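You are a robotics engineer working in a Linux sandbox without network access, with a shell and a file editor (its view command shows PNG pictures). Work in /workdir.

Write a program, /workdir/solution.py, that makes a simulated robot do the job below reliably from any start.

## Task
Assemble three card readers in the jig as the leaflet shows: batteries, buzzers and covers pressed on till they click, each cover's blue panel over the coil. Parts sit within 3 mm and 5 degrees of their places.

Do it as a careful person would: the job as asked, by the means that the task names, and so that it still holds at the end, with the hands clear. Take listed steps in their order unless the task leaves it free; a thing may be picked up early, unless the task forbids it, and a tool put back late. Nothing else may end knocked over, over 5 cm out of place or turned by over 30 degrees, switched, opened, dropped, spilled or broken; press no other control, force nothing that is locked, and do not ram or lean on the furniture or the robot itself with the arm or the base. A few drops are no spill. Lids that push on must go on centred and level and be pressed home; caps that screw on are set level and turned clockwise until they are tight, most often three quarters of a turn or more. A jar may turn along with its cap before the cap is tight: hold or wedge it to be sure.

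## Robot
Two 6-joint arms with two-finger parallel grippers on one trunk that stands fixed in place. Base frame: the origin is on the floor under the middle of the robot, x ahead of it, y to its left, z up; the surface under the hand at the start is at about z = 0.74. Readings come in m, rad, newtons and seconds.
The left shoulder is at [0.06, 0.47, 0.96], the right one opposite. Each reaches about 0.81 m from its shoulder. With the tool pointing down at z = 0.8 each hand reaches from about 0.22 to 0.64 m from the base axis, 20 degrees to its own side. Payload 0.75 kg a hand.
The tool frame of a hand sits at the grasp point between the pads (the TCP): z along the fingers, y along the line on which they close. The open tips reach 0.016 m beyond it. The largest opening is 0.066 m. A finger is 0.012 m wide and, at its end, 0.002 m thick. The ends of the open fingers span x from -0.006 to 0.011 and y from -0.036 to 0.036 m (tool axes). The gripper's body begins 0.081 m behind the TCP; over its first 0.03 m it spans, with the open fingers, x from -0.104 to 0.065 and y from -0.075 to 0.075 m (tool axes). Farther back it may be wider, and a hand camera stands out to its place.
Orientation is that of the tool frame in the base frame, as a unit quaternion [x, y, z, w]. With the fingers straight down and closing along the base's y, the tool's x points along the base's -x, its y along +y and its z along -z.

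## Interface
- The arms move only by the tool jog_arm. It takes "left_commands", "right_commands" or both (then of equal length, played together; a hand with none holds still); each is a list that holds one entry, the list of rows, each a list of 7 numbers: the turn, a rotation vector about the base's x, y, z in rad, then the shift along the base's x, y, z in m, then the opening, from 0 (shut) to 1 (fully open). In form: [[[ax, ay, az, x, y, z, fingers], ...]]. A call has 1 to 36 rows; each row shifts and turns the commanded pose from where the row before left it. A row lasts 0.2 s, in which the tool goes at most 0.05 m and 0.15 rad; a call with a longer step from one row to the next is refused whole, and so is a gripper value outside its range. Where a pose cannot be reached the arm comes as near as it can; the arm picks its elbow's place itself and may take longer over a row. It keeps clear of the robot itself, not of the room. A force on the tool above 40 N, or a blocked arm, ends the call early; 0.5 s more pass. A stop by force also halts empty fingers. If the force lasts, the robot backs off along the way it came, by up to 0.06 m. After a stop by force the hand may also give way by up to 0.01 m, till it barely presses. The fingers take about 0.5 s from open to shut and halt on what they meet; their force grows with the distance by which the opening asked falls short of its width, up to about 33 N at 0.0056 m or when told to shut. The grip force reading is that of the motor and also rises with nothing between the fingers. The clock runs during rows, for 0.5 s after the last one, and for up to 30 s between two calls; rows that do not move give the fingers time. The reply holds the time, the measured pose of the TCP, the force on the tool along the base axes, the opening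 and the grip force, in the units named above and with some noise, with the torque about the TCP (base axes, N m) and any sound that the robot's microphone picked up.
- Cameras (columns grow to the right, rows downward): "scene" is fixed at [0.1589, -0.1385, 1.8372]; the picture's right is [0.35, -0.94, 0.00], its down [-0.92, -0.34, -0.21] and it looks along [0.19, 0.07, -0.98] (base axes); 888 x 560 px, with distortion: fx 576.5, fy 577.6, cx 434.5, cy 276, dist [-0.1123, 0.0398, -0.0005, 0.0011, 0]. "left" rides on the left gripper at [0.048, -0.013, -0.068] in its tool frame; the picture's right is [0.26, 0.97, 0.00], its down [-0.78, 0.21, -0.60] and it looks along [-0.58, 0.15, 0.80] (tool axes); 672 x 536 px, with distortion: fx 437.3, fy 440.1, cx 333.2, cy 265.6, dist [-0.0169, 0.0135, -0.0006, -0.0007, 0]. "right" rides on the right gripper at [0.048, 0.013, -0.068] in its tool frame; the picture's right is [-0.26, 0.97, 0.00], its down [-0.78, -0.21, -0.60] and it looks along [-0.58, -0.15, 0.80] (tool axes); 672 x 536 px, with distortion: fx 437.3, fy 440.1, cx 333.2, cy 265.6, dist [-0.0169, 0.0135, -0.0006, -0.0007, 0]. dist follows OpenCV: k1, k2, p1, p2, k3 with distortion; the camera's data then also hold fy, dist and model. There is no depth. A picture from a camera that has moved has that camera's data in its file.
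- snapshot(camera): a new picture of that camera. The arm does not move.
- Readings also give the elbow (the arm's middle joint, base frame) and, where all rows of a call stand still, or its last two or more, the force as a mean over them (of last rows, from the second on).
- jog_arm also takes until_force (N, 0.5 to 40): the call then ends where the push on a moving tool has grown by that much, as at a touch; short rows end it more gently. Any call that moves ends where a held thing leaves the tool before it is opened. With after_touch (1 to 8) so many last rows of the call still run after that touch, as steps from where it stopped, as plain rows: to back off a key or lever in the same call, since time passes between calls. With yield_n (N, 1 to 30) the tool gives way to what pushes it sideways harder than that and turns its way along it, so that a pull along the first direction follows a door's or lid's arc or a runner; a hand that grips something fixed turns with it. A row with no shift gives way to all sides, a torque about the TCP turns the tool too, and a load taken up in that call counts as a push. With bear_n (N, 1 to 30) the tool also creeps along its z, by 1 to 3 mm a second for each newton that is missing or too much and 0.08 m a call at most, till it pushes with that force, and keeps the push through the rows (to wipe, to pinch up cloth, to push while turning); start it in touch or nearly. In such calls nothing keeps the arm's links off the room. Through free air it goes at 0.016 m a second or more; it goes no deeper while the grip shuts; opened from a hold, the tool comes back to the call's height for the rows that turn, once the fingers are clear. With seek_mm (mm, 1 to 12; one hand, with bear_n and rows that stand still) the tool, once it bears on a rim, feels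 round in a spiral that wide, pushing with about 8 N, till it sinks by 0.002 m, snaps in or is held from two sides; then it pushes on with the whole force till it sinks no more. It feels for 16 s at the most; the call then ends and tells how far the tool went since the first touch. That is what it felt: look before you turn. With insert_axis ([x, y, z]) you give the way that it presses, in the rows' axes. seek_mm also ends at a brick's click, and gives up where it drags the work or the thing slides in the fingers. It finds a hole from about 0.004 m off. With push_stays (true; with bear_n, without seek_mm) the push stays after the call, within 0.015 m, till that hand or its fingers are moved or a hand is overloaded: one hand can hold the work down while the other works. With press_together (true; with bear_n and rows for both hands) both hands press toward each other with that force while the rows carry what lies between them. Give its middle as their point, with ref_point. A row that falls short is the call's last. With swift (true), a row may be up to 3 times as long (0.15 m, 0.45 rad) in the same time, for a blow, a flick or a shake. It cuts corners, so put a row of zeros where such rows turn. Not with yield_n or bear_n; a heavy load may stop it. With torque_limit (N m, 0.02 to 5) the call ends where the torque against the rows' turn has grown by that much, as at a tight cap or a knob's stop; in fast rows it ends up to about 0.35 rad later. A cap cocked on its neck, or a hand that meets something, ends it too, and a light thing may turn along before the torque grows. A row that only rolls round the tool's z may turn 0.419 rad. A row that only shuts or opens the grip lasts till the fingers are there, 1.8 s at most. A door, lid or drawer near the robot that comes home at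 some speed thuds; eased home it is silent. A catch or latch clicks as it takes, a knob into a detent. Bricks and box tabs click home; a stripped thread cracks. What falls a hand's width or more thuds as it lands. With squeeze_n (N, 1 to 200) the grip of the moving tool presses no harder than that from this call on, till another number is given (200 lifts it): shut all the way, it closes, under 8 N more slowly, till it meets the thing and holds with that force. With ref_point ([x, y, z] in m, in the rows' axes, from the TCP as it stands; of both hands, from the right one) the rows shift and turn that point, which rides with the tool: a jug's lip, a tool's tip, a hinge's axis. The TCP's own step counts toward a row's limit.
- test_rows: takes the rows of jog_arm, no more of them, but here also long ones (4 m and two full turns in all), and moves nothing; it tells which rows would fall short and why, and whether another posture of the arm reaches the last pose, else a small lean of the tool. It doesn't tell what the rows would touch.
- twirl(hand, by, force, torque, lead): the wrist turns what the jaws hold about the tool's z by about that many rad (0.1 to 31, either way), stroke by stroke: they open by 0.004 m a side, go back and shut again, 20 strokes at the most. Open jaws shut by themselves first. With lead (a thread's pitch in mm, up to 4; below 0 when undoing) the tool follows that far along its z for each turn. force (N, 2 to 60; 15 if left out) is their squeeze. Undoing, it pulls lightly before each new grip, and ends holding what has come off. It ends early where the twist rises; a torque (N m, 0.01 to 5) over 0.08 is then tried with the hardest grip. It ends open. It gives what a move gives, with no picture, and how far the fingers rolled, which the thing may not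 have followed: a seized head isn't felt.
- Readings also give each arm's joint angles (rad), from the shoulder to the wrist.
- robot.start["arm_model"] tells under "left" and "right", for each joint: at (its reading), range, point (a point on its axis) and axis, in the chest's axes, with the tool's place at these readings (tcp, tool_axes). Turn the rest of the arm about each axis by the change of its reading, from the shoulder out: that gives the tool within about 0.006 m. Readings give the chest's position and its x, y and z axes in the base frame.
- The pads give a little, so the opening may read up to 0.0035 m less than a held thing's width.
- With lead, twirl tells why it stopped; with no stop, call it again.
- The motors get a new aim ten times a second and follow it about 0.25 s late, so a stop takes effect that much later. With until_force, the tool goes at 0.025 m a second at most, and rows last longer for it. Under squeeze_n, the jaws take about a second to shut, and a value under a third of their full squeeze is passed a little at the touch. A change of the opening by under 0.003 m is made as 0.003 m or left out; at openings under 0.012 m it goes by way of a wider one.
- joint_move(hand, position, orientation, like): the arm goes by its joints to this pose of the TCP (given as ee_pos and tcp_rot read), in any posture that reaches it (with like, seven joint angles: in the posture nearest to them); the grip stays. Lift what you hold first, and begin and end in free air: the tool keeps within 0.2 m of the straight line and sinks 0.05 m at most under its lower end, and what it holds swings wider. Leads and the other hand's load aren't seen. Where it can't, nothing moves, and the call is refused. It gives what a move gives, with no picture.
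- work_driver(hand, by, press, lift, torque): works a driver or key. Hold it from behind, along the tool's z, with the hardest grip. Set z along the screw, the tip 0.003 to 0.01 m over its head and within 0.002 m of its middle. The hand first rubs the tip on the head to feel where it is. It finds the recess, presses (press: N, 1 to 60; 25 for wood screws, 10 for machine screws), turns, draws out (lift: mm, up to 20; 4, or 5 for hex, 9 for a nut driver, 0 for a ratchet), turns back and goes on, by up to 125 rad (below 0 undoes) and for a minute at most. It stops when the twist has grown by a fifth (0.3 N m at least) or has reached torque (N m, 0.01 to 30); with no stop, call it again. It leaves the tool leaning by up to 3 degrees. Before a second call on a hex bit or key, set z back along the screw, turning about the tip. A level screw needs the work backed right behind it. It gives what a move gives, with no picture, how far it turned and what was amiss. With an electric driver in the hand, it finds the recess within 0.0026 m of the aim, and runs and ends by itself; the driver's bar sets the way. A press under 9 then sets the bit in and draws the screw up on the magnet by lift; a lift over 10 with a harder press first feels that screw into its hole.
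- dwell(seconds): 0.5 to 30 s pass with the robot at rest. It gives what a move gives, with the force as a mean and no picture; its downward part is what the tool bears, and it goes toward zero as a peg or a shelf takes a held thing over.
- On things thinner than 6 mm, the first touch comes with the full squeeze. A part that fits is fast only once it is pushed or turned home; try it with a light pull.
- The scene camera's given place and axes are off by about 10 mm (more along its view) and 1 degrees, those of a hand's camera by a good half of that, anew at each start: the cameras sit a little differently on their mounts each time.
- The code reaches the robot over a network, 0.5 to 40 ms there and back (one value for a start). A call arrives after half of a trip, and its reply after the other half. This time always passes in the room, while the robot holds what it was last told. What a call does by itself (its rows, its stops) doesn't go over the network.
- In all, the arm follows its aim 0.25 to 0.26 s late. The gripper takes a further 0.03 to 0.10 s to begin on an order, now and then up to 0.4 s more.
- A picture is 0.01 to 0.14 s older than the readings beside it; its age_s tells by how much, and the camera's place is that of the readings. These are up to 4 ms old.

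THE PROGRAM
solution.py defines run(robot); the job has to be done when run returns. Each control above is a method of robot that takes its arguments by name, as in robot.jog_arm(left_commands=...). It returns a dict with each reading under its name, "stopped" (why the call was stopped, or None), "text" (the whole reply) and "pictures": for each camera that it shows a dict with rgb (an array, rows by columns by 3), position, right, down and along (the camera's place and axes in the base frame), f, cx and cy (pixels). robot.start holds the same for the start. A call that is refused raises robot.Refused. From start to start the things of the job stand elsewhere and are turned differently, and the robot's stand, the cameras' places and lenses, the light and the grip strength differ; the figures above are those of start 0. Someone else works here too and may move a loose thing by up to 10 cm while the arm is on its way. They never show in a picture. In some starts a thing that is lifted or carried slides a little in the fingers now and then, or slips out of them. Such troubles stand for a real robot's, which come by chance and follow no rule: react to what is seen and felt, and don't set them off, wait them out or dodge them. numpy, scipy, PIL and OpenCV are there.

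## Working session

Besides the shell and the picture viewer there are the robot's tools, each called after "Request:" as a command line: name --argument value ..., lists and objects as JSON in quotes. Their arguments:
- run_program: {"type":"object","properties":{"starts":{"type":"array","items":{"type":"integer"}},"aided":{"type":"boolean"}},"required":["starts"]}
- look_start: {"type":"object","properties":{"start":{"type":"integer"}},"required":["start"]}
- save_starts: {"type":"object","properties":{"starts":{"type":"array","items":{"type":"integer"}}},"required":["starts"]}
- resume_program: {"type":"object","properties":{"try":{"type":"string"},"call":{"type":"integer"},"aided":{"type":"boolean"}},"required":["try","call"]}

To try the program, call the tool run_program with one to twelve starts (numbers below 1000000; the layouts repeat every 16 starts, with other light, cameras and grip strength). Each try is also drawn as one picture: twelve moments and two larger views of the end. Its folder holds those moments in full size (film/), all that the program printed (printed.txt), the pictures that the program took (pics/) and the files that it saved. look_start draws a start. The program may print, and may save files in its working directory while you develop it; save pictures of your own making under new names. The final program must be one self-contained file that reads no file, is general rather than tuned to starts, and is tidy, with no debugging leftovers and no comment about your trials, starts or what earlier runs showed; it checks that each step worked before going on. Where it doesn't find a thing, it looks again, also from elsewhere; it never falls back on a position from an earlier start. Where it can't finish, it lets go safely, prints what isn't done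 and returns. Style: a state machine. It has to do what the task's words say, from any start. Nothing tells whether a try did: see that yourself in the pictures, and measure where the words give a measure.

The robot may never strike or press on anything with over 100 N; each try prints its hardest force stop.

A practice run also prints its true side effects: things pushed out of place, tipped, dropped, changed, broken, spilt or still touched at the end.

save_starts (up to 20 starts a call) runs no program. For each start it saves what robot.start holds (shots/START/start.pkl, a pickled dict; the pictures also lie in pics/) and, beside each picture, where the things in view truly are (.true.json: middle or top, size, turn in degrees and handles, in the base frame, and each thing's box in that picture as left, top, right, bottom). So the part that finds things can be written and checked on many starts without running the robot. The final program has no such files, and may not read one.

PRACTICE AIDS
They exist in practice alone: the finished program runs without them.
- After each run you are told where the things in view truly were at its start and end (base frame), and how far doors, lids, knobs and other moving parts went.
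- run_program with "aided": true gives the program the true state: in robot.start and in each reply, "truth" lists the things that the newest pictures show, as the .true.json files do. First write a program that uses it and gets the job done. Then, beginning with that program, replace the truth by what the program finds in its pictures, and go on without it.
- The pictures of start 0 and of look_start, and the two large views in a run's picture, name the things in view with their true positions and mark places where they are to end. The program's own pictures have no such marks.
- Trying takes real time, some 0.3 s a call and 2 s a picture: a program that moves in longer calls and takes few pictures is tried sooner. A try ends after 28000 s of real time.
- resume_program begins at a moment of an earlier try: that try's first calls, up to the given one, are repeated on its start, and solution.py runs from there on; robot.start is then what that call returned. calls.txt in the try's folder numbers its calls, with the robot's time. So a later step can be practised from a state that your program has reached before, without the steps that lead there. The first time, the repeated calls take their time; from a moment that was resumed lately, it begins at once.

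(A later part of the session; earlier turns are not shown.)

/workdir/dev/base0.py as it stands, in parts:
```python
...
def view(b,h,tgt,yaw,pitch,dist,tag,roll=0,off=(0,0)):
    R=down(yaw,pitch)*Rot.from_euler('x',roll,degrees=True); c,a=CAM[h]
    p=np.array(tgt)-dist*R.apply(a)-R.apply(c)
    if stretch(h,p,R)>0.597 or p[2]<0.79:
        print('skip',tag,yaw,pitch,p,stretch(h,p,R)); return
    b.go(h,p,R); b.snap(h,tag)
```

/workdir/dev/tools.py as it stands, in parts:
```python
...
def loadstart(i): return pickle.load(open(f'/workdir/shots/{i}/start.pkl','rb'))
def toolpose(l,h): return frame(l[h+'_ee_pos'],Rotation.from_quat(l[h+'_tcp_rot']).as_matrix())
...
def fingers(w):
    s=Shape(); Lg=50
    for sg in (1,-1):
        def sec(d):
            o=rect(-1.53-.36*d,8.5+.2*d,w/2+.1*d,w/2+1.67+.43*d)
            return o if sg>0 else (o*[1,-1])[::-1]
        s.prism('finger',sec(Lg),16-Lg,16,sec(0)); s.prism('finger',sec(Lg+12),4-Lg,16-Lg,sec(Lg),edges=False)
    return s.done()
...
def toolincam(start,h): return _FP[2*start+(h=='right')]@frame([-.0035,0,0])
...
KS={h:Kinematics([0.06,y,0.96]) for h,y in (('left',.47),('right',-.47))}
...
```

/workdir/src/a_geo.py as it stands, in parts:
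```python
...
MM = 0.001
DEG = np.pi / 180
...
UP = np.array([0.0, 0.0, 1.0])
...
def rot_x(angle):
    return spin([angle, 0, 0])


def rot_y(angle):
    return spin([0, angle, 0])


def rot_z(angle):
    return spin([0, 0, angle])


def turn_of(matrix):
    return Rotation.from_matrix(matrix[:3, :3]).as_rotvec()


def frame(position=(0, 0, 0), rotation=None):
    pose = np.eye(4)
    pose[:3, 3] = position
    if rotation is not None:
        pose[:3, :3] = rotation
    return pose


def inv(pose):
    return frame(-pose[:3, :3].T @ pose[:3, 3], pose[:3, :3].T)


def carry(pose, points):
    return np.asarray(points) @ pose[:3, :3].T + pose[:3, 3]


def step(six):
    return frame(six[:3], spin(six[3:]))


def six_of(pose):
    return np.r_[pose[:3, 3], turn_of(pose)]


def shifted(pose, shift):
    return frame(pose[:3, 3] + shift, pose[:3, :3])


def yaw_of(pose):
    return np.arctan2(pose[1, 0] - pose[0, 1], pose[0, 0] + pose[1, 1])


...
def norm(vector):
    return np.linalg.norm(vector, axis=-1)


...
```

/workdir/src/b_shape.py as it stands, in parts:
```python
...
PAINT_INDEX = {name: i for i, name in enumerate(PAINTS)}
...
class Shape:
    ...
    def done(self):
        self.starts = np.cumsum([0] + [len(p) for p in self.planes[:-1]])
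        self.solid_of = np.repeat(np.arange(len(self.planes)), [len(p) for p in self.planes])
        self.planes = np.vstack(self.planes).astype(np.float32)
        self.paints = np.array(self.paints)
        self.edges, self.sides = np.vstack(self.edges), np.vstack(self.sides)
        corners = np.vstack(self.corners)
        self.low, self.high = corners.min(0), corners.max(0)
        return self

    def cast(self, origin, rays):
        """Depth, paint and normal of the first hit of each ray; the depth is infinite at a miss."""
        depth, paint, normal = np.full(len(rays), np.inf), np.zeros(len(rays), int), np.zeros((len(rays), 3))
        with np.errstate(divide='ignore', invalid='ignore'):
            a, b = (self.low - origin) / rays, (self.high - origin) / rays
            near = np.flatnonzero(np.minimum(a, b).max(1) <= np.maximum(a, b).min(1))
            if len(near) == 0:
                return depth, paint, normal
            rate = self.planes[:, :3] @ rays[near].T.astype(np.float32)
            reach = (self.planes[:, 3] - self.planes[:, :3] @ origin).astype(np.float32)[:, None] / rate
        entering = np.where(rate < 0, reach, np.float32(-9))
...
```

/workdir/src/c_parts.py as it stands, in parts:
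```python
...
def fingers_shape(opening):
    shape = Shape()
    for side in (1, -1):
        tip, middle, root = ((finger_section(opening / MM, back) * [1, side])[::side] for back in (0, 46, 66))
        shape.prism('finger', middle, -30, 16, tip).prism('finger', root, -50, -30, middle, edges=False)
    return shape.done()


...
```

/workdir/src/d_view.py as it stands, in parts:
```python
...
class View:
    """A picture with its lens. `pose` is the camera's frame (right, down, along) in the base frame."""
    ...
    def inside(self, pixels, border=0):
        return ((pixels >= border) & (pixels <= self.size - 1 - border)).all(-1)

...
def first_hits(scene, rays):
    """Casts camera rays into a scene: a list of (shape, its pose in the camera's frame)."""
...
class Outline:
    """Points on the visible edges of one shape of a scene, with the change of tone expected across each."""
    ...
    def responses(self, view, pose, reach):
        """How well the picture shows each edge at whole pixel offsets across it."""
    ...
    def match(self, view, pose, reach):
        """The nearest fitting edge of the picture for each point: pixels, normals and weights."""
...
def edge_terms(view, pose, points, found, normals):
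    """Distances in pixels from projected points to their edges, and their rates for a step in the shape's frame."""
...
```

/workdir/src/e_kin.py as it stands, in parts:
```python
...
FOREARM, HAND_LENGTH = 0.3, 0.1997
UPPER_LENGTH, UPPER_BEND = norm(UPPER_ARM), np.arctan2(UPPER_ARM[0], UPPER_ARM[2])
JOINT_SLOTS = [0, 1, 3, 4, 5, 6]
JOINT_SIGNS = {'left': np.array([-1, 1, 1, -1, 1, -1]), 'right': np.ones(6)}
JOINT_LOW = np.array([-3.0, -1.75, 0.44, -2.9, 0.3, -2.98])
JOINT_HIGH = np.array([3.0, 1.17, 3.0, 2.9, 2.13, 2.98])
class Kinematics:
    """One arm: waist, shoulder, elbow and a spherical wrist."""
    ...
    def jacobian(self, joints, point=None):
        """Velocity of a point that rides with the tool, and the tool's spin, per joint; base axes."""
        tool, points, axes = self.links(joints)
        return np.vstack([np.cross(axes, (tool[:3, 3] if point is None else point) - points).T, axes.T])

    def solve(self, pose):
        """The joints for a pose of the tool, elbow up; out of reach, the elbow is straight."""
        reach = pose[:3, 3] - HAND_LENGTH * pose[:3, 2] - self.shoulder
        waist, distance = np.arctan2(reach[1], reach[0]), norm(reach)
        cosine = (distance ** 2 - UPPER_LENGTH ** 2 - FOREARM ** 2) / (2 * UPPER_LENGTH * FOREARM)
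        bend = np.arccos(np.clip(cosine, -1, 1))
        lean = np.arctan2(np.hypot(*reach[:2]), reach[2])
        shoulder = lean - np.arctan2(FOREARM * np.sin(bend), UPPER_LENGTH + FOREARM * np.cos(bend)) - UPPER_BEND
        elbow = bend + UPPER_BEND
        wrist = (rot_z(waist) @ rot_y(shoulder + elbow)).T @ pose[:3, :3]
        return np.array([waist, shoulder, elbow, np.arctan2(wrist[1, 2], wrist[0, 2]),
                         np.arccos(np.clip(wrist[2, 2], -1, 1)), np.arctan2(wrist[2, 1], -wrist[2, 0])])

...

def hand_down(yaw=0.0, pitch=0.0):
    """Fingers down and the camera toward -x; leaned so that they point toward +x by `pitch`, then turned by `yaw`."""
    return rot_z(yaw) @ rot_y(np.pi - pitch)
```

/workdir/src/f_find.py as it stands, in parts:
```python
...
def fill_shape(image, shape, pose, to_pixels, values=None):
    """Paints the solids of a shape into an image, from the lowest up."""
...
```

```bash
cd /workdir
python - <<'E'
import re
p='/workdir/src/a_geo.py'; s=open(p).read()
s=s.replace('''def inv(pose):''','''def adjoint(pose):
    """Takes a small step (shift, turn) from the pose's own frame to its parent's."""
    rotation = pose[:3, :3]
    return np.block([[rotation, np.cross(pose[:3, 3], rotation.T).T], [np.zeros((3, 3)), rotation]])


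def inv(pose):''')
s=s.replace('''def yaw_of(pose):''','''def levelled(pose):
    return frame(pose[:3, 3], rot_z(yaw_of(pose)))


def spread_of(shift, turn):
    """Six standard deviations from millimetres and degrees, each given as one number or three."""
    return np.r_[np.broadcast_to(shift, 3) * MM, np.broadcast_to(turn, 3) * DEG]


def yaw_of(pose):''')
open(p,'w').write(s)
p='/workdir/src/b_shape.py'; s=open(p).read()
s=s.replace('''        self.low, self.high = corners.min(0), corners.max(0)
        return self
''','''        self.low, self.high = corners.min(0), corners.max(0)
        self.middle, self.radius = (self.low + self.high) / 2, norm(self.high - self.low) / 2
        return self

    def distance(self, points):
        """The least distance of some points from the shape, below zero inside it; never too great."""
        outside = norm(points - np.clip(points, self.low, self.high))
        near = points[outside < 0.02]
        if len(near) == 0:
            return outside.min()
        heights = self.planes[:, :3] @ near.T - self.planes[:, 3:]
        return min(np.maximum.reduceat(heights, self.starts).min(), 0.02)
''')
open(p,'w').write(s)
p='/workdir/src/e_kin.py'; s=open(p).read()
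a=s.index('    def solve(self, pose):'); b=s.index('def hand_down')
s=s[:a]+'''    def solve(self, poses):
        """The joints for one pose of the tool or many, elbow up; out of reach, the elbow is straight."""
        reach = poses[..., :3, 3] - HAND_LENGTH * poses[..., :3, 2] - self.shoulder
        waist = np.arctan2(reach[..., 1], reach[..., 0])
        cosine = (norm(reach) ** 2 - UPPER_LENGTH ** 2 - FOREARM ** 2) / (2 * UPPER_LENGTH * FOREARM)
        bend = np.arccos(np.clip(cosine, -1, 1))
        lean = np.arctan2(norm(reach[..., :2]), reach[..., 2])
        lean = lean - np.arctan2(FOREARM * np.sin(bend), UPPER_LENGTH + FOREARM * np.cos(bend))
        around, down = waist[..., None], (lean + bend)[..., None]
        outward = np.cos(around) * poses[..., 0, :3] + np.sin(around) * poses[..., 1, :3]
        y = np.cos(around) * poses[..., 1, :3] - np.sin(around) * poses[..., 0, :3]
        x = np.cos(down) * outward - np.sin(down) * poses[..., 2, :3]
        z = np.sin(down) * outward + np.cos(down) * poses[..., 2, :3]
        return np.stack([waist, lean - UPPER_BEND, bend + UPPER_BEND, np.arctan2(y[..., 2], x[..., 2]),
                         np.arccos(np.clip(z[..., 2], -1, 1)), np.arctan2(z[..., 1], -z[..., 0])], -1)


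'''+s[b:]
s=s.replace('''def hand_down(yaw=0.0, pitch=0.0):
    """Fingers down and the camera toward -x; leaned so that they point toward +x by `pitch`, then turned by `yaw`."""
    return rot_z(yaw) @ rot_y(np.pi - pitch)''','''def hand_down(yaw=0.0, pitch=0.0, roll=0.0):
    """Fingers down and the camera toward -x; leaned so that they point toward +x by `pitch`, then rolled and turned."""
    return rot_z(yaw) @ rot_x(roll) @ rot_y(np.pi - pitch)''')
open(p,'w').write(s)
E
cat > src/g_fit.py <<'E'


EDGE_NOISE = 1.2
SHAPE_ERROR = spread_of(0.15, 0.15)
RANDOM = np.random.default_rng(0)


class Fit:
    """A shape's pose in the camera's frame, fitted to a picture's edges under a prior about `expected`."""

    def __init__(self, view, shape, others, start, expected, prior, reaches, open_air=False):
        pose, outline, stiffness = start, None, np.linalg.inv(prior)
        for number, reach in enumerate(reaches):
            if number % 2 == 0:
                outline = Outline(view, [(shape, pose)] + others, 0)
            found, normals, weight = outline.match(view, pose, reach)
            counted = outline.open_air if open_air else np.ones(len(weight), bool)
            for _ in range(4):
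                miss, rates = edge_terms(view, pose, outline.points, found, normals)
                trust = counted * weight / (1 + (miss / (0.3 * reach)) ** 2) ** 1.5 / EDGE_NOISE ** 2
                self.information, away = rates.T @ (rates * trust[:, None]), six_of(inv(expected) @ pose)
                self.pull = self.information @ away - rates.T @ (trust * miss)
                pose = pose @ step(np.linalg.solve(self.information + stiffness, self.pull) - away)
        self.pose, self.count = pose, counted.sum()
        self.surprise = away @ stiffness @ away
        self.quality = (counted & (np.abs(miss) < 1.2) & (weight > 0.1)).sum() / max(self.count, 1)
        self.merit = self.quality * min(1, self.count / 25) - 0.003 * self.surprise


def likely_starts(view, outline, pose, prior, rates, spread):
    """Searches the prior by sampling for poses at which the outline meets many edges."""
    reach = int(min(3.5 * spread + 4, 110))
    response = outline.responses(view, pose, reach)[2]
    response = np.minimum(response / np.clip(0.22 * norm(outline.change), 4, 25)[:, None], 1).astype(np.float32)
    root, rows = np.linalg.cholesky(prior), np.arange(len(rates))
    samples, moves = 1.3 * RANDOM.normal(size=(2500, 6)), rates @ root
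    for scale in (0.4, 0.2, 0.1, 0.05):
        width = max(1, min(round(0.6 * scale * spread), 8))
        soft = cv2.blur(cv2.dilate(response, np.ones((1, 2 * width + 1), np.uint8)), (2 * width + 1, 1))
        columns = np.clip(np.round(samples @ moves.T).astype(int) + reach + 1, 0, 2 * reach + 2)
        scores = soft[rows, columns].mean(1) - 0.003 * (samples ** 2).sum(1)
        elite = samples[np.argsort(-scores)[:40]]
        samples = np.vstack([elite, np.repeat(elite, 25, 0) + scale * RANDOM.normal(size=(1000, 6))])
    distinct = []
    for sample in elite:
        if all(np.abs(moves @ (sample - other)).mean() > 3 for other in distinct):
            distinct.append(sample)
    return [pose @ step(root @ sample) for sample in distinct[:2]]


def fit_shape(view, shape, others, expected, prior):
    """The best fit of a shape near its expected pose, or None if too little of it shows."""
    outline = Outline(view, [(shape, expected)] + others, 0, pitch=9 if shape.radius > 0.03 else 5)
    if len(outline.points) < 8:
        return None
    pixels, normals, _ = outline.responses(view, expected, 0)
    rates = edge_terms(view, expected, outline.points, pixels, normals)[1]
    spread = np.sqrt(np.percentile(((rates @ prior) * rates).sum(1), 80))
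    fits = [Fit(view, shape, others, expected, expected, prior, (np.clip(round(2 * spread), 4, 9), 4, 3))]
    if spread > 2 or fits[0].quality < 0.55:
        reaches = (10, 6, 4, 3, 3) if spread > 8 else (5, 4, 3)
        fits += [Fit(view, shape, others, start, expected, prior, reaches)
                 for start in likely_starts(view, outline, expected, prior, rates, max(spread, 2))]
    return max(fits, key=lambda fit: fit.merit)


def colour_check(view, shape, others, pose):
    """The share of a shape that should show in a picture, and how well the colours there agree with it."""
    corners = carry(pose, np.vstack(shape.corners))
    flat = np.clip(corners[:, :2] / np.maximum(corners[:, 2:], 0.02), -1.3, 1.3)
    grid = np.meshgrid(*np.linspace(flat.min(0), flat.max(0), 24).T)
    rays = np.c_[grid[0].ravel(), grid[1].ravel(), np.ones(24 * 24)]
    depth, paint = first_hits([(shape, pose)], rays)[:2]
    pixels = view.pixels(rays)
    shown = (depth < first_hits(others, rays)[0]) & view.inside(pixels, 2)
    if shown.sum() < 4:
        return 0.0, 0.0
    columns, rows = np.round(pixels[shown]).astype(int).T
    agreement = np.zeros(len(rows))
    for name, classes in LOOKS_LIKE.items():
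        agreement += (paint[shown] == PAINT_INDEX[name]) * sum(view.chances[c][rows, columns] for c in classes)
    return shown.sum() / np.isfinite(depth).sum(), agreement.mean()


def fit_fingers(view, shape, given):
    """The tool's pose in the camera's frame, from the dark outline of the open fingers."""
    light = cv2.GaussianBlur(view.rgb.max(2).astype(np.float32), (0, 0), 1.5)
    dark = np.clip((0.5 * np.percentile(light, 70) - light) / 15, -1, 1)[:400:4, ::4]

    def cover(pose):
        mask = fill_shape(np.zeros(dark.shape, np.uint8), shape, pose, lambda points: view.pixels(points) / 4)
        return dark[mask > 0].sum()

    pose = given
    for stride, counts in ((5 * MM, (3, 3, 6)), (2 * MM, (2, 2, 3))):
        shifts = np.stack(np.meshgrid(*(np.arange(-n, n + 1) for n in counts)), -1).reshape(-1, 3) * stride
        pose = max((shifted(pose, shift) for shift in shifts), key=cover)
    pose = Fit(view, shape, [], pose, pose, np.diag(spread_of(8, 0.05) ** 2), (20, 12, 8, 6), open_air=True).pose
    return Fit(view, shape, [], pose, given, np.diag(spread_of(10, 0.5) ** 2), (6, 4, 3, 3), open_air=True)


# ------------------------------------------------------------------ belief

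class Belief:
    """A Kalman filter over the joints' offsets, the cameras' mounts and the poses of all things."""

    def __init__(self):
        self.members, self.covariance = [], np.zeros((0, 0))

    def slot(self, member):
        return 6 * self.members.index(member) + np.arange(6)

    def reset(self, member, spread):
        if member not in self.members:
            self.members.append(member)
            self.covariance = np.pad(self.covariance, (0, 6))
        slot = self.slot(member)
        self.covariance[slot] = self.covariance[:, slot] = 0
        self.loosen(member, spread)

    def loosen(self, member, spread):
        slot = self.slot(member)
        self.covariance[np.ix_(slot, slot)] += np.diag(spread ** 2) if spread.ndim == 1 else spread

    def forget(self, member):
        slot = self.slot(member)
        self.covariance = np.delete(np.delete(self.covariance, slot, 0), slot, 1)
        self.members.remove(member)

    def matrix(self, rates):
        matrix = np.zeros((6, len(self.covariance)))
        for member, block in rates:
            matrix[:, self.slot(member)] += block
        return matrix

    def doubt(self, rates):
        matrix = self.matrix(rates)
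        return matrix @ self.covariance @ matrix.T

    def fuse(self, rates, information, pull, floor=SHAPE_ERROR):
        """Takes in a measurement of a pose that depends on the members by `rates`."""
        soften = np.linalg.inv(np.eye(6) + information * floor ** 2)
        information, pull, matrix = soften @ information, soften @ pull, self.matrix(rates)
        link = self.covariance @ matrix.T
        gain = link @ np.linalg.inv(np.eye(6) + information @ matrix @ link)
        self.covariance -= gain @ information @ link.T
        self.covariance = (self.covariance + self.covariance.T) / 2
        for member, change in zip(self.members, (gain @ pull).reshape(-1, 6)):
            member.value = member.value + change if member.value.ndim == 1 else member.value @ step(change)


class Estimate:
    """A pose, or six numbers, that the belief keeps up to date."""

    def __init__(self, belief, value, spread):
        self.value = value
        belief.reset(self, spread)


class Thing(Estimate):
    """The jig or a part. Its value is its pose in the base frame or, while it is held, in the tool's."""

    def __init__(self, belief, kind, pose, spread):
        super().__init__(belief, pose, spread)
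        self.kind, self.shape = kind, SHAPES[kind]
        self.holder, self.seat, self.failures = None, None, 0

    @property
    def pose(self):
        return self.value if self.holder is None else self.holder.tool() @ self.value

    @property
    def middle(self):
        return carry(self.pose, self.shape.middle)
E
cat > src/h_arm.py <<'E'


# -------------------------------------------------------------------- arms

WIDEST = 0.066
STIFFNESS = np.array([43.0, 265.0, 227.0, 10.0, 37.0, 10.0])
OFFSET_SPREAD = np.array([25, 10, 12, 60, 25, 25]) * 1e-3
OFFSET_DRIFT = np.array([0.4, 0.4, 0.6, 0.8, 0.8, 0.8]) * 1e-3
ERROR_WEIGHTS = np.array([1, 1, 1, 0.05, 0.05, 0.1])


class Trouble(Exception):
    """A step did not work out."""


class Arm:
    """One arm with its camera. Poses are the true ones, as far as the belief knows them."""

    def __init__(self, robot, name, belief):
        self.robot, self.name, self.belief = robot, name, belief
        self.side = 1 if name == 'left' else -1
        start = robot.start
        self.kinematics = Kinematics(np.add(start['arm_model'][name]['point'][1], start['chest position']))
        self.offsets = Estimate(belief, np.zeros(6), OFFSET_SPREAD)
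        self.read(start)
        given = inv(self.kinematics.tool(self.joints)) @ View(start['pictures'][name]).given
        self.mount = Estimate(belief, given, spread_of((5, 5, 10), 0.5))
        self.aim, self.grip, self.held, self.sounds = self.joints.copy(), 1.0, None, []
        self.sag = np.array([0, 19, 4, 0, 2, 0]) * 1e-3
        self.play = np.array([2.5, 14, 7, 3, 3, 3]) * 1e-3
        self.bench_colour, self.calibrated = None, False

    def read(self, reply):
        """Takes the joints from a reply, sharpened by its finer reading of the tool's pose."""
        self.reply, self.width = reply, reply[f'{self.name}_gripper_width']
        joints = np.array(reply[f'{self.name}_joint angles'])[JOINT_SLOTS] * JOINT_SIGNS[self.name]
        told = frame(reply[f'{self.name}_ee_pos'], Rotation.from_quat(reply[f'{self.name}_tcp_rot']).as_matrix())
        weights = np.repeat([6.0, 0.5], 3)
        rates = self.kinematics.jacobian(joints) * weights[:, None]
        error = pose_error(self.kinematics.tool(joints), told) * weights
        self.joints = joints + np.linalg.solve(rates.T @ rates + np.eye(6), rates.T @ error)

    def tool(self, joints=None):
        return self.kinematics.tool((self.joints if joints is None else joints) + self.offsets.value)

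    def camera(self):
        return self.tool() @ self.mount.value

    def rates(self, pose):
        """How a frame that rides with the tool steps, in its own axes, when the joints turn."""
        rates = self.kinematics.jacobian(self.joints + self.offsets.value, pose[:3, 3])
        return np.vstack([pose[:3, :3].T @ rates[:3], pose[:3, :3].T @ rates[3:]])

    def solve(self, poses):
        return self.kinematics.solve(poses) - self.offsets.value

    def reaches(self, poses, slack=0.0):
        joints = self.solve(poses)
        return ((joints > JOINT_LOW - slack) & (joints < JOINT_HIGH + slack)).all(-1)

    def scale(self, joints):
        """The shoulder's sag and friction grow with the weight that it bears."""
        lever = 0.62 * np.sin(joints[1] + UPPER_BEND) + 0.38 * np.sin(joints[1] + joints[2])
        return np.array([1, max(0.35, 1.2 * lever), 1, 1, 1, 1])

    def aim_for(self, joints, change):
        """The aim that brings the joints to rest here, against friction, when they come by this change."""
        return joints + self.scale(joints) * (self.play * np.clip(change / 0.0008, -1, 1) - self.sag)

    def send(self, aims, rest=0):
        """Moves the aim through these joints and waits `rest` rows. False if the robot ended the call early."""
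        rows, before = [], self.joints
        for aim in aims:
            aim = np.clip(aim, JOINT_LOW - [0.04, 0.04, 0.16, 0.04, 0.15, 0.06], JOINT_HIGH + 0.06)
            whole = pose_error(self.kinematics.tool(self.aim), self.kinematics.tool(aim))
            count = int(max(norm(whole[:3]) / 0.04, norm(whole[3:]) / 0.13, np.abs(aim - self.aim).max() / 0.2)) + 1
            poses = [self.kinematics.tool(joints) for joints in np.linspace(self.aim, aim, count + 1)]
            rows += [[*np.roll(pose_error(a, b), 3), self.grip] for a, b in zip(poses, poses[1:])]
            self.aim = aim
        rows += [[0.0] * 6 + [self.grip]] * rest
        for first in range(0, len(rows), 36):
            reply = self.robot.jog_arm(**{f'{self.name}_commands': [np.array(rows[first:first + 36]).tolist()]})
            self.read(reply)
            self.sounds += [line for line in reply['text'].splitlines() if 'sound' in line or 'heard' in line]
            if reply['stopped'] or 'out of reach' in reply['text']:
                self.aim = self.joints.copy()
                return False
        self.belief.loosen(self.offsets, OFFSET_DRIFT * min(1.0, norm(self.joints - before)) ** 0.5)
        return True

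    def follow(self, path, rest=1):
        """Goes through a list of joint angles."""
        changes = np.diff([self.joints, *path], axis=0)
        if not self.send([self.aim_for(joints, change) for joints, change in zip(path, changes)], rest):
            raise Trouble(f'the {self.name} arm was stopped on its way')

    def settle(self, goal, point=None, tolerance=0.5 * MM, height=MM, tries=5):
        """Brings the tool, and above all a point that rides with it, to a pose close by. Returns the error left."""
        point = np.zeros(3) if point is None else point
        for attempt in range(tries + 1):
            here = self.tool() @ frame(point)
            error = pose_error(here, goal @ frame(point))
            worst = max(norm(error[:2]) / tolerance, abs(error[2]) / height, abs(error[5]) * 0.06 / tolerance,
                        norm(error[3:5]) * 0.035 / tolerance)
            if worst < 1 or attempt == tries or (attempt > 1 and norm(error[:3]) > 5 * MM):
                return error
            rates = self.kinematics.jacobian(self.joints + self.offsets.value, here[:3, 3]) * ERROR_WEIGHTS[:, None]
            change = np.linalg.solve(rates.T @ rates + 0.012 ** 2 * np.eye(6), rates.T @ (error * ERROR_WEIGHTS))
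            wanted = self.joints + change
            self.follow([wanted], rest=int(norm(error[:3]) > 3 * MM))
            missed = np.clip(self.joints - wanted, -0.006, 0.006)
            self.sag += 0.5 * missed * (np.abs(change) > 0.0008)

    def lean(self, joints, point, force):
        """The aim at which the arm, held at these joints, pushes down with a force at a point."""
        torque = self.kinematics.jacobian(joints + self.offsets.value, point)[:3].T @ (-force * UP)
        return self.aim_for(joints, torque * 0.002) + torque / STIFFNESS

    def relax(self):
        self.send([self.aim_for(self.joints, np.zeros(6))])

    def open(self, width):
        self.grip = float(np.clip(width / WIDEST, 0, 1))
        self.send([], rest=1)
        for _ in range(2):
            if self.grip > 0 and abs(self.width - width) > 2.5 * MM:
                self.send([], rest=2)
E
python - <<'E'
p='/workdir/src/a_geo.py'; s=open(p).read()
s=s.replace('''def shifted(pose, shift):''','''def pose_error(pose, goal):
    """The shift and the turn, in the parent's axes, that take a pose to a goal."""
    return np.r_[goal[:3, 3] - pose[:3, 3], turn_of(goal[:3, :3] @ pose[:3, :3].T)]


def shifted(pose, shift):''')
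open(p,'w').write(s)
E
cat > dev/t1.py <<'E'
exec(open('/workdir/dev/tools.py').read())
K=KS['left']; q=np.array([-.8,.7,1.1,.3,1.0,-2]); print(K.solve(K.tool(q)))
for i in range(16):
    s=loadstart(i); out=[]
    for h in ('left','right'):
        t0=time.time(); v=View(s['pictures'][h]); f=fit_fingers(v,fingers_shape(.066),inv(v.given)@toolpose(s,h)); out+=['%.2f %d %.1fs'%(f.quality,f.count,time.time()-t0),np.round(six_of(inv(toolincam(i,h))@f.pose)*1e3,1)]
    print(i,*out)
E
python dev/t1.py
```

```text
[-0.8  0.7  1.1  0.3  1.  -2. ]
0 0.93 259 0.1s [0.  0.  0.  2.  1.2 1.3] 0.82 256 0.1s [ 0.  -0.1  0.1 -1.   0.3 -1. ]
1 0.93 229 0.1s [0.  0.  0.  1.4 1.2 0.9] 0.78 305 0.1s [-0.  -0.1  0.1 -1.1 -0.4 -1.3]
2 0.94 292 0.1s [ 0.   0.1  0.1  1.9 -0.3  1.5] 0.92 273 0.1s [-0.  -0.   0.1 -1.   0.4 -0.2]
3 0.89 286 0.1s [0.  0.  0.1 1.4 0.3 0.9] 0.93 248 0.1s [-1.1  0.  -5.9 -3.  -4.7 -4.7]
4 0.97 290 0.1s [-0.   0.   0.1  1.2 -0.2  0.7] 0.82 316 0.1s [-0.1 -0.1  0.2 -0.  -1.7 -0.9]
5 0.92 292 0.1s [-0.   0.   0.1  1.3 -0.3  0.8] 0.90 239 0.1s [ 0.  -0.   0.   0.2  1.2  0.3]
6 0.97 305 0.1s [0.  0.1 0.1 1.3 0.3 0.8] 0.90 287 0.1s [-0.  -0.   0.1  0.4 -0.5  0.2]
7 0.92 295 0.1s [-0.   0.1  0.1  2.2 -1.7  2. ] 0.93 310 0.1s [ 0.  -0.1  0.1 -2.4 -0.8 -1.6]
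8 0.82 273 0.1s [0.  0.1 0.1 1.2 0.6 1.2] 0.85 309 0.1s [-0.  -0.1  0.1 -1.1 -0.3 -1. ]
9 0.88 273 0.1s [0.  0.1 0.1 2.8 0.8 2.6] 0.94 280 0.1s [-0.  -0.   0.1 -1.1 -0.4 -0.7]
10 0.97 280 0.1s [-0.   0.   0.1  1.  -0.4  0.4] 0.92 242 0.1s [-0.  -0.   0.1 -0.4 -0.1 -0. ]
11 0.97 283 0.1s [ 0.   0.1  0.1  2.4 -0.7  1.6] 0.87 255 0.1s [ 0.  -0.   0.  -0.7  0.3 -0.5]
12 0.98 299 0.1s [ 0.   0.1  0.1  2.4 -0.3  2. ] 0.87 280 0.1s [ 0.  -0.1  0.1 -1.7  0.6 -1.5]
13 0.92 319 0.1s [ 0.   0.1  0.1  1.9 -1.4  2. ] 0.91 294 0.1s [-0.  -0.   0.1  0.3 -1.6  0.2]
14 0.92 294 0.1s [-0.   0.   0.1  0.5 -0.5  0.4] 0.87 289 0.1s [ 0.  -0.1  0.1 -2.1 -1.1 -1.5]
15 0.96 281 0.1s [-0.   0.   0.1  0.6  0.  -0.1] 0.92 277 0.1s [ 0.  -0.1  0.1 -1.   1.  -1. ]
```

```bash
cd /workdir; ls; ls src dev runs; wc -l src/*.py
```

```text
dev
pics
runs
shots
solution.py
src
start0
v
dev:
base0.py
base1.py
c1.py
c2.py
cal1.pkl
cal14.pkl
cal6.pkl
ch.pkl
col.py
d1.py
e1.py
e2.py
e3.py
e4.py
e5.py
f1.py
f2.py
f3.py
f4.py
f5.py
f6.py
fing.pkl
fing2.pkl
j1.py
j2.py
j3.py
k1.py
k2.py
k3.py
k4.py
k5.py
k6.py
k7.py
kin0.py
m1.py
m2.py
mont.py
parts.pkl
t1.py
tools.py

runs:
002_start0
003_start0
004_start0
005_start1
005_start14
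005_start6
006_start3
006_start7

src:
a_geo.py
b_shape.py
c_parts.py
d_view.py
e_kin.py
f_find.py
g_fit.py
h_arm.py
   99 src/a_geo.py
  123 src/b_shape.py
   84 src/c_parts.py
  137 src/d_view.py
   58 src/e_kin.py
  132 src/f_find.py
  174 src/g_fit.py
  127 src/h_arm.py
  934 total
```

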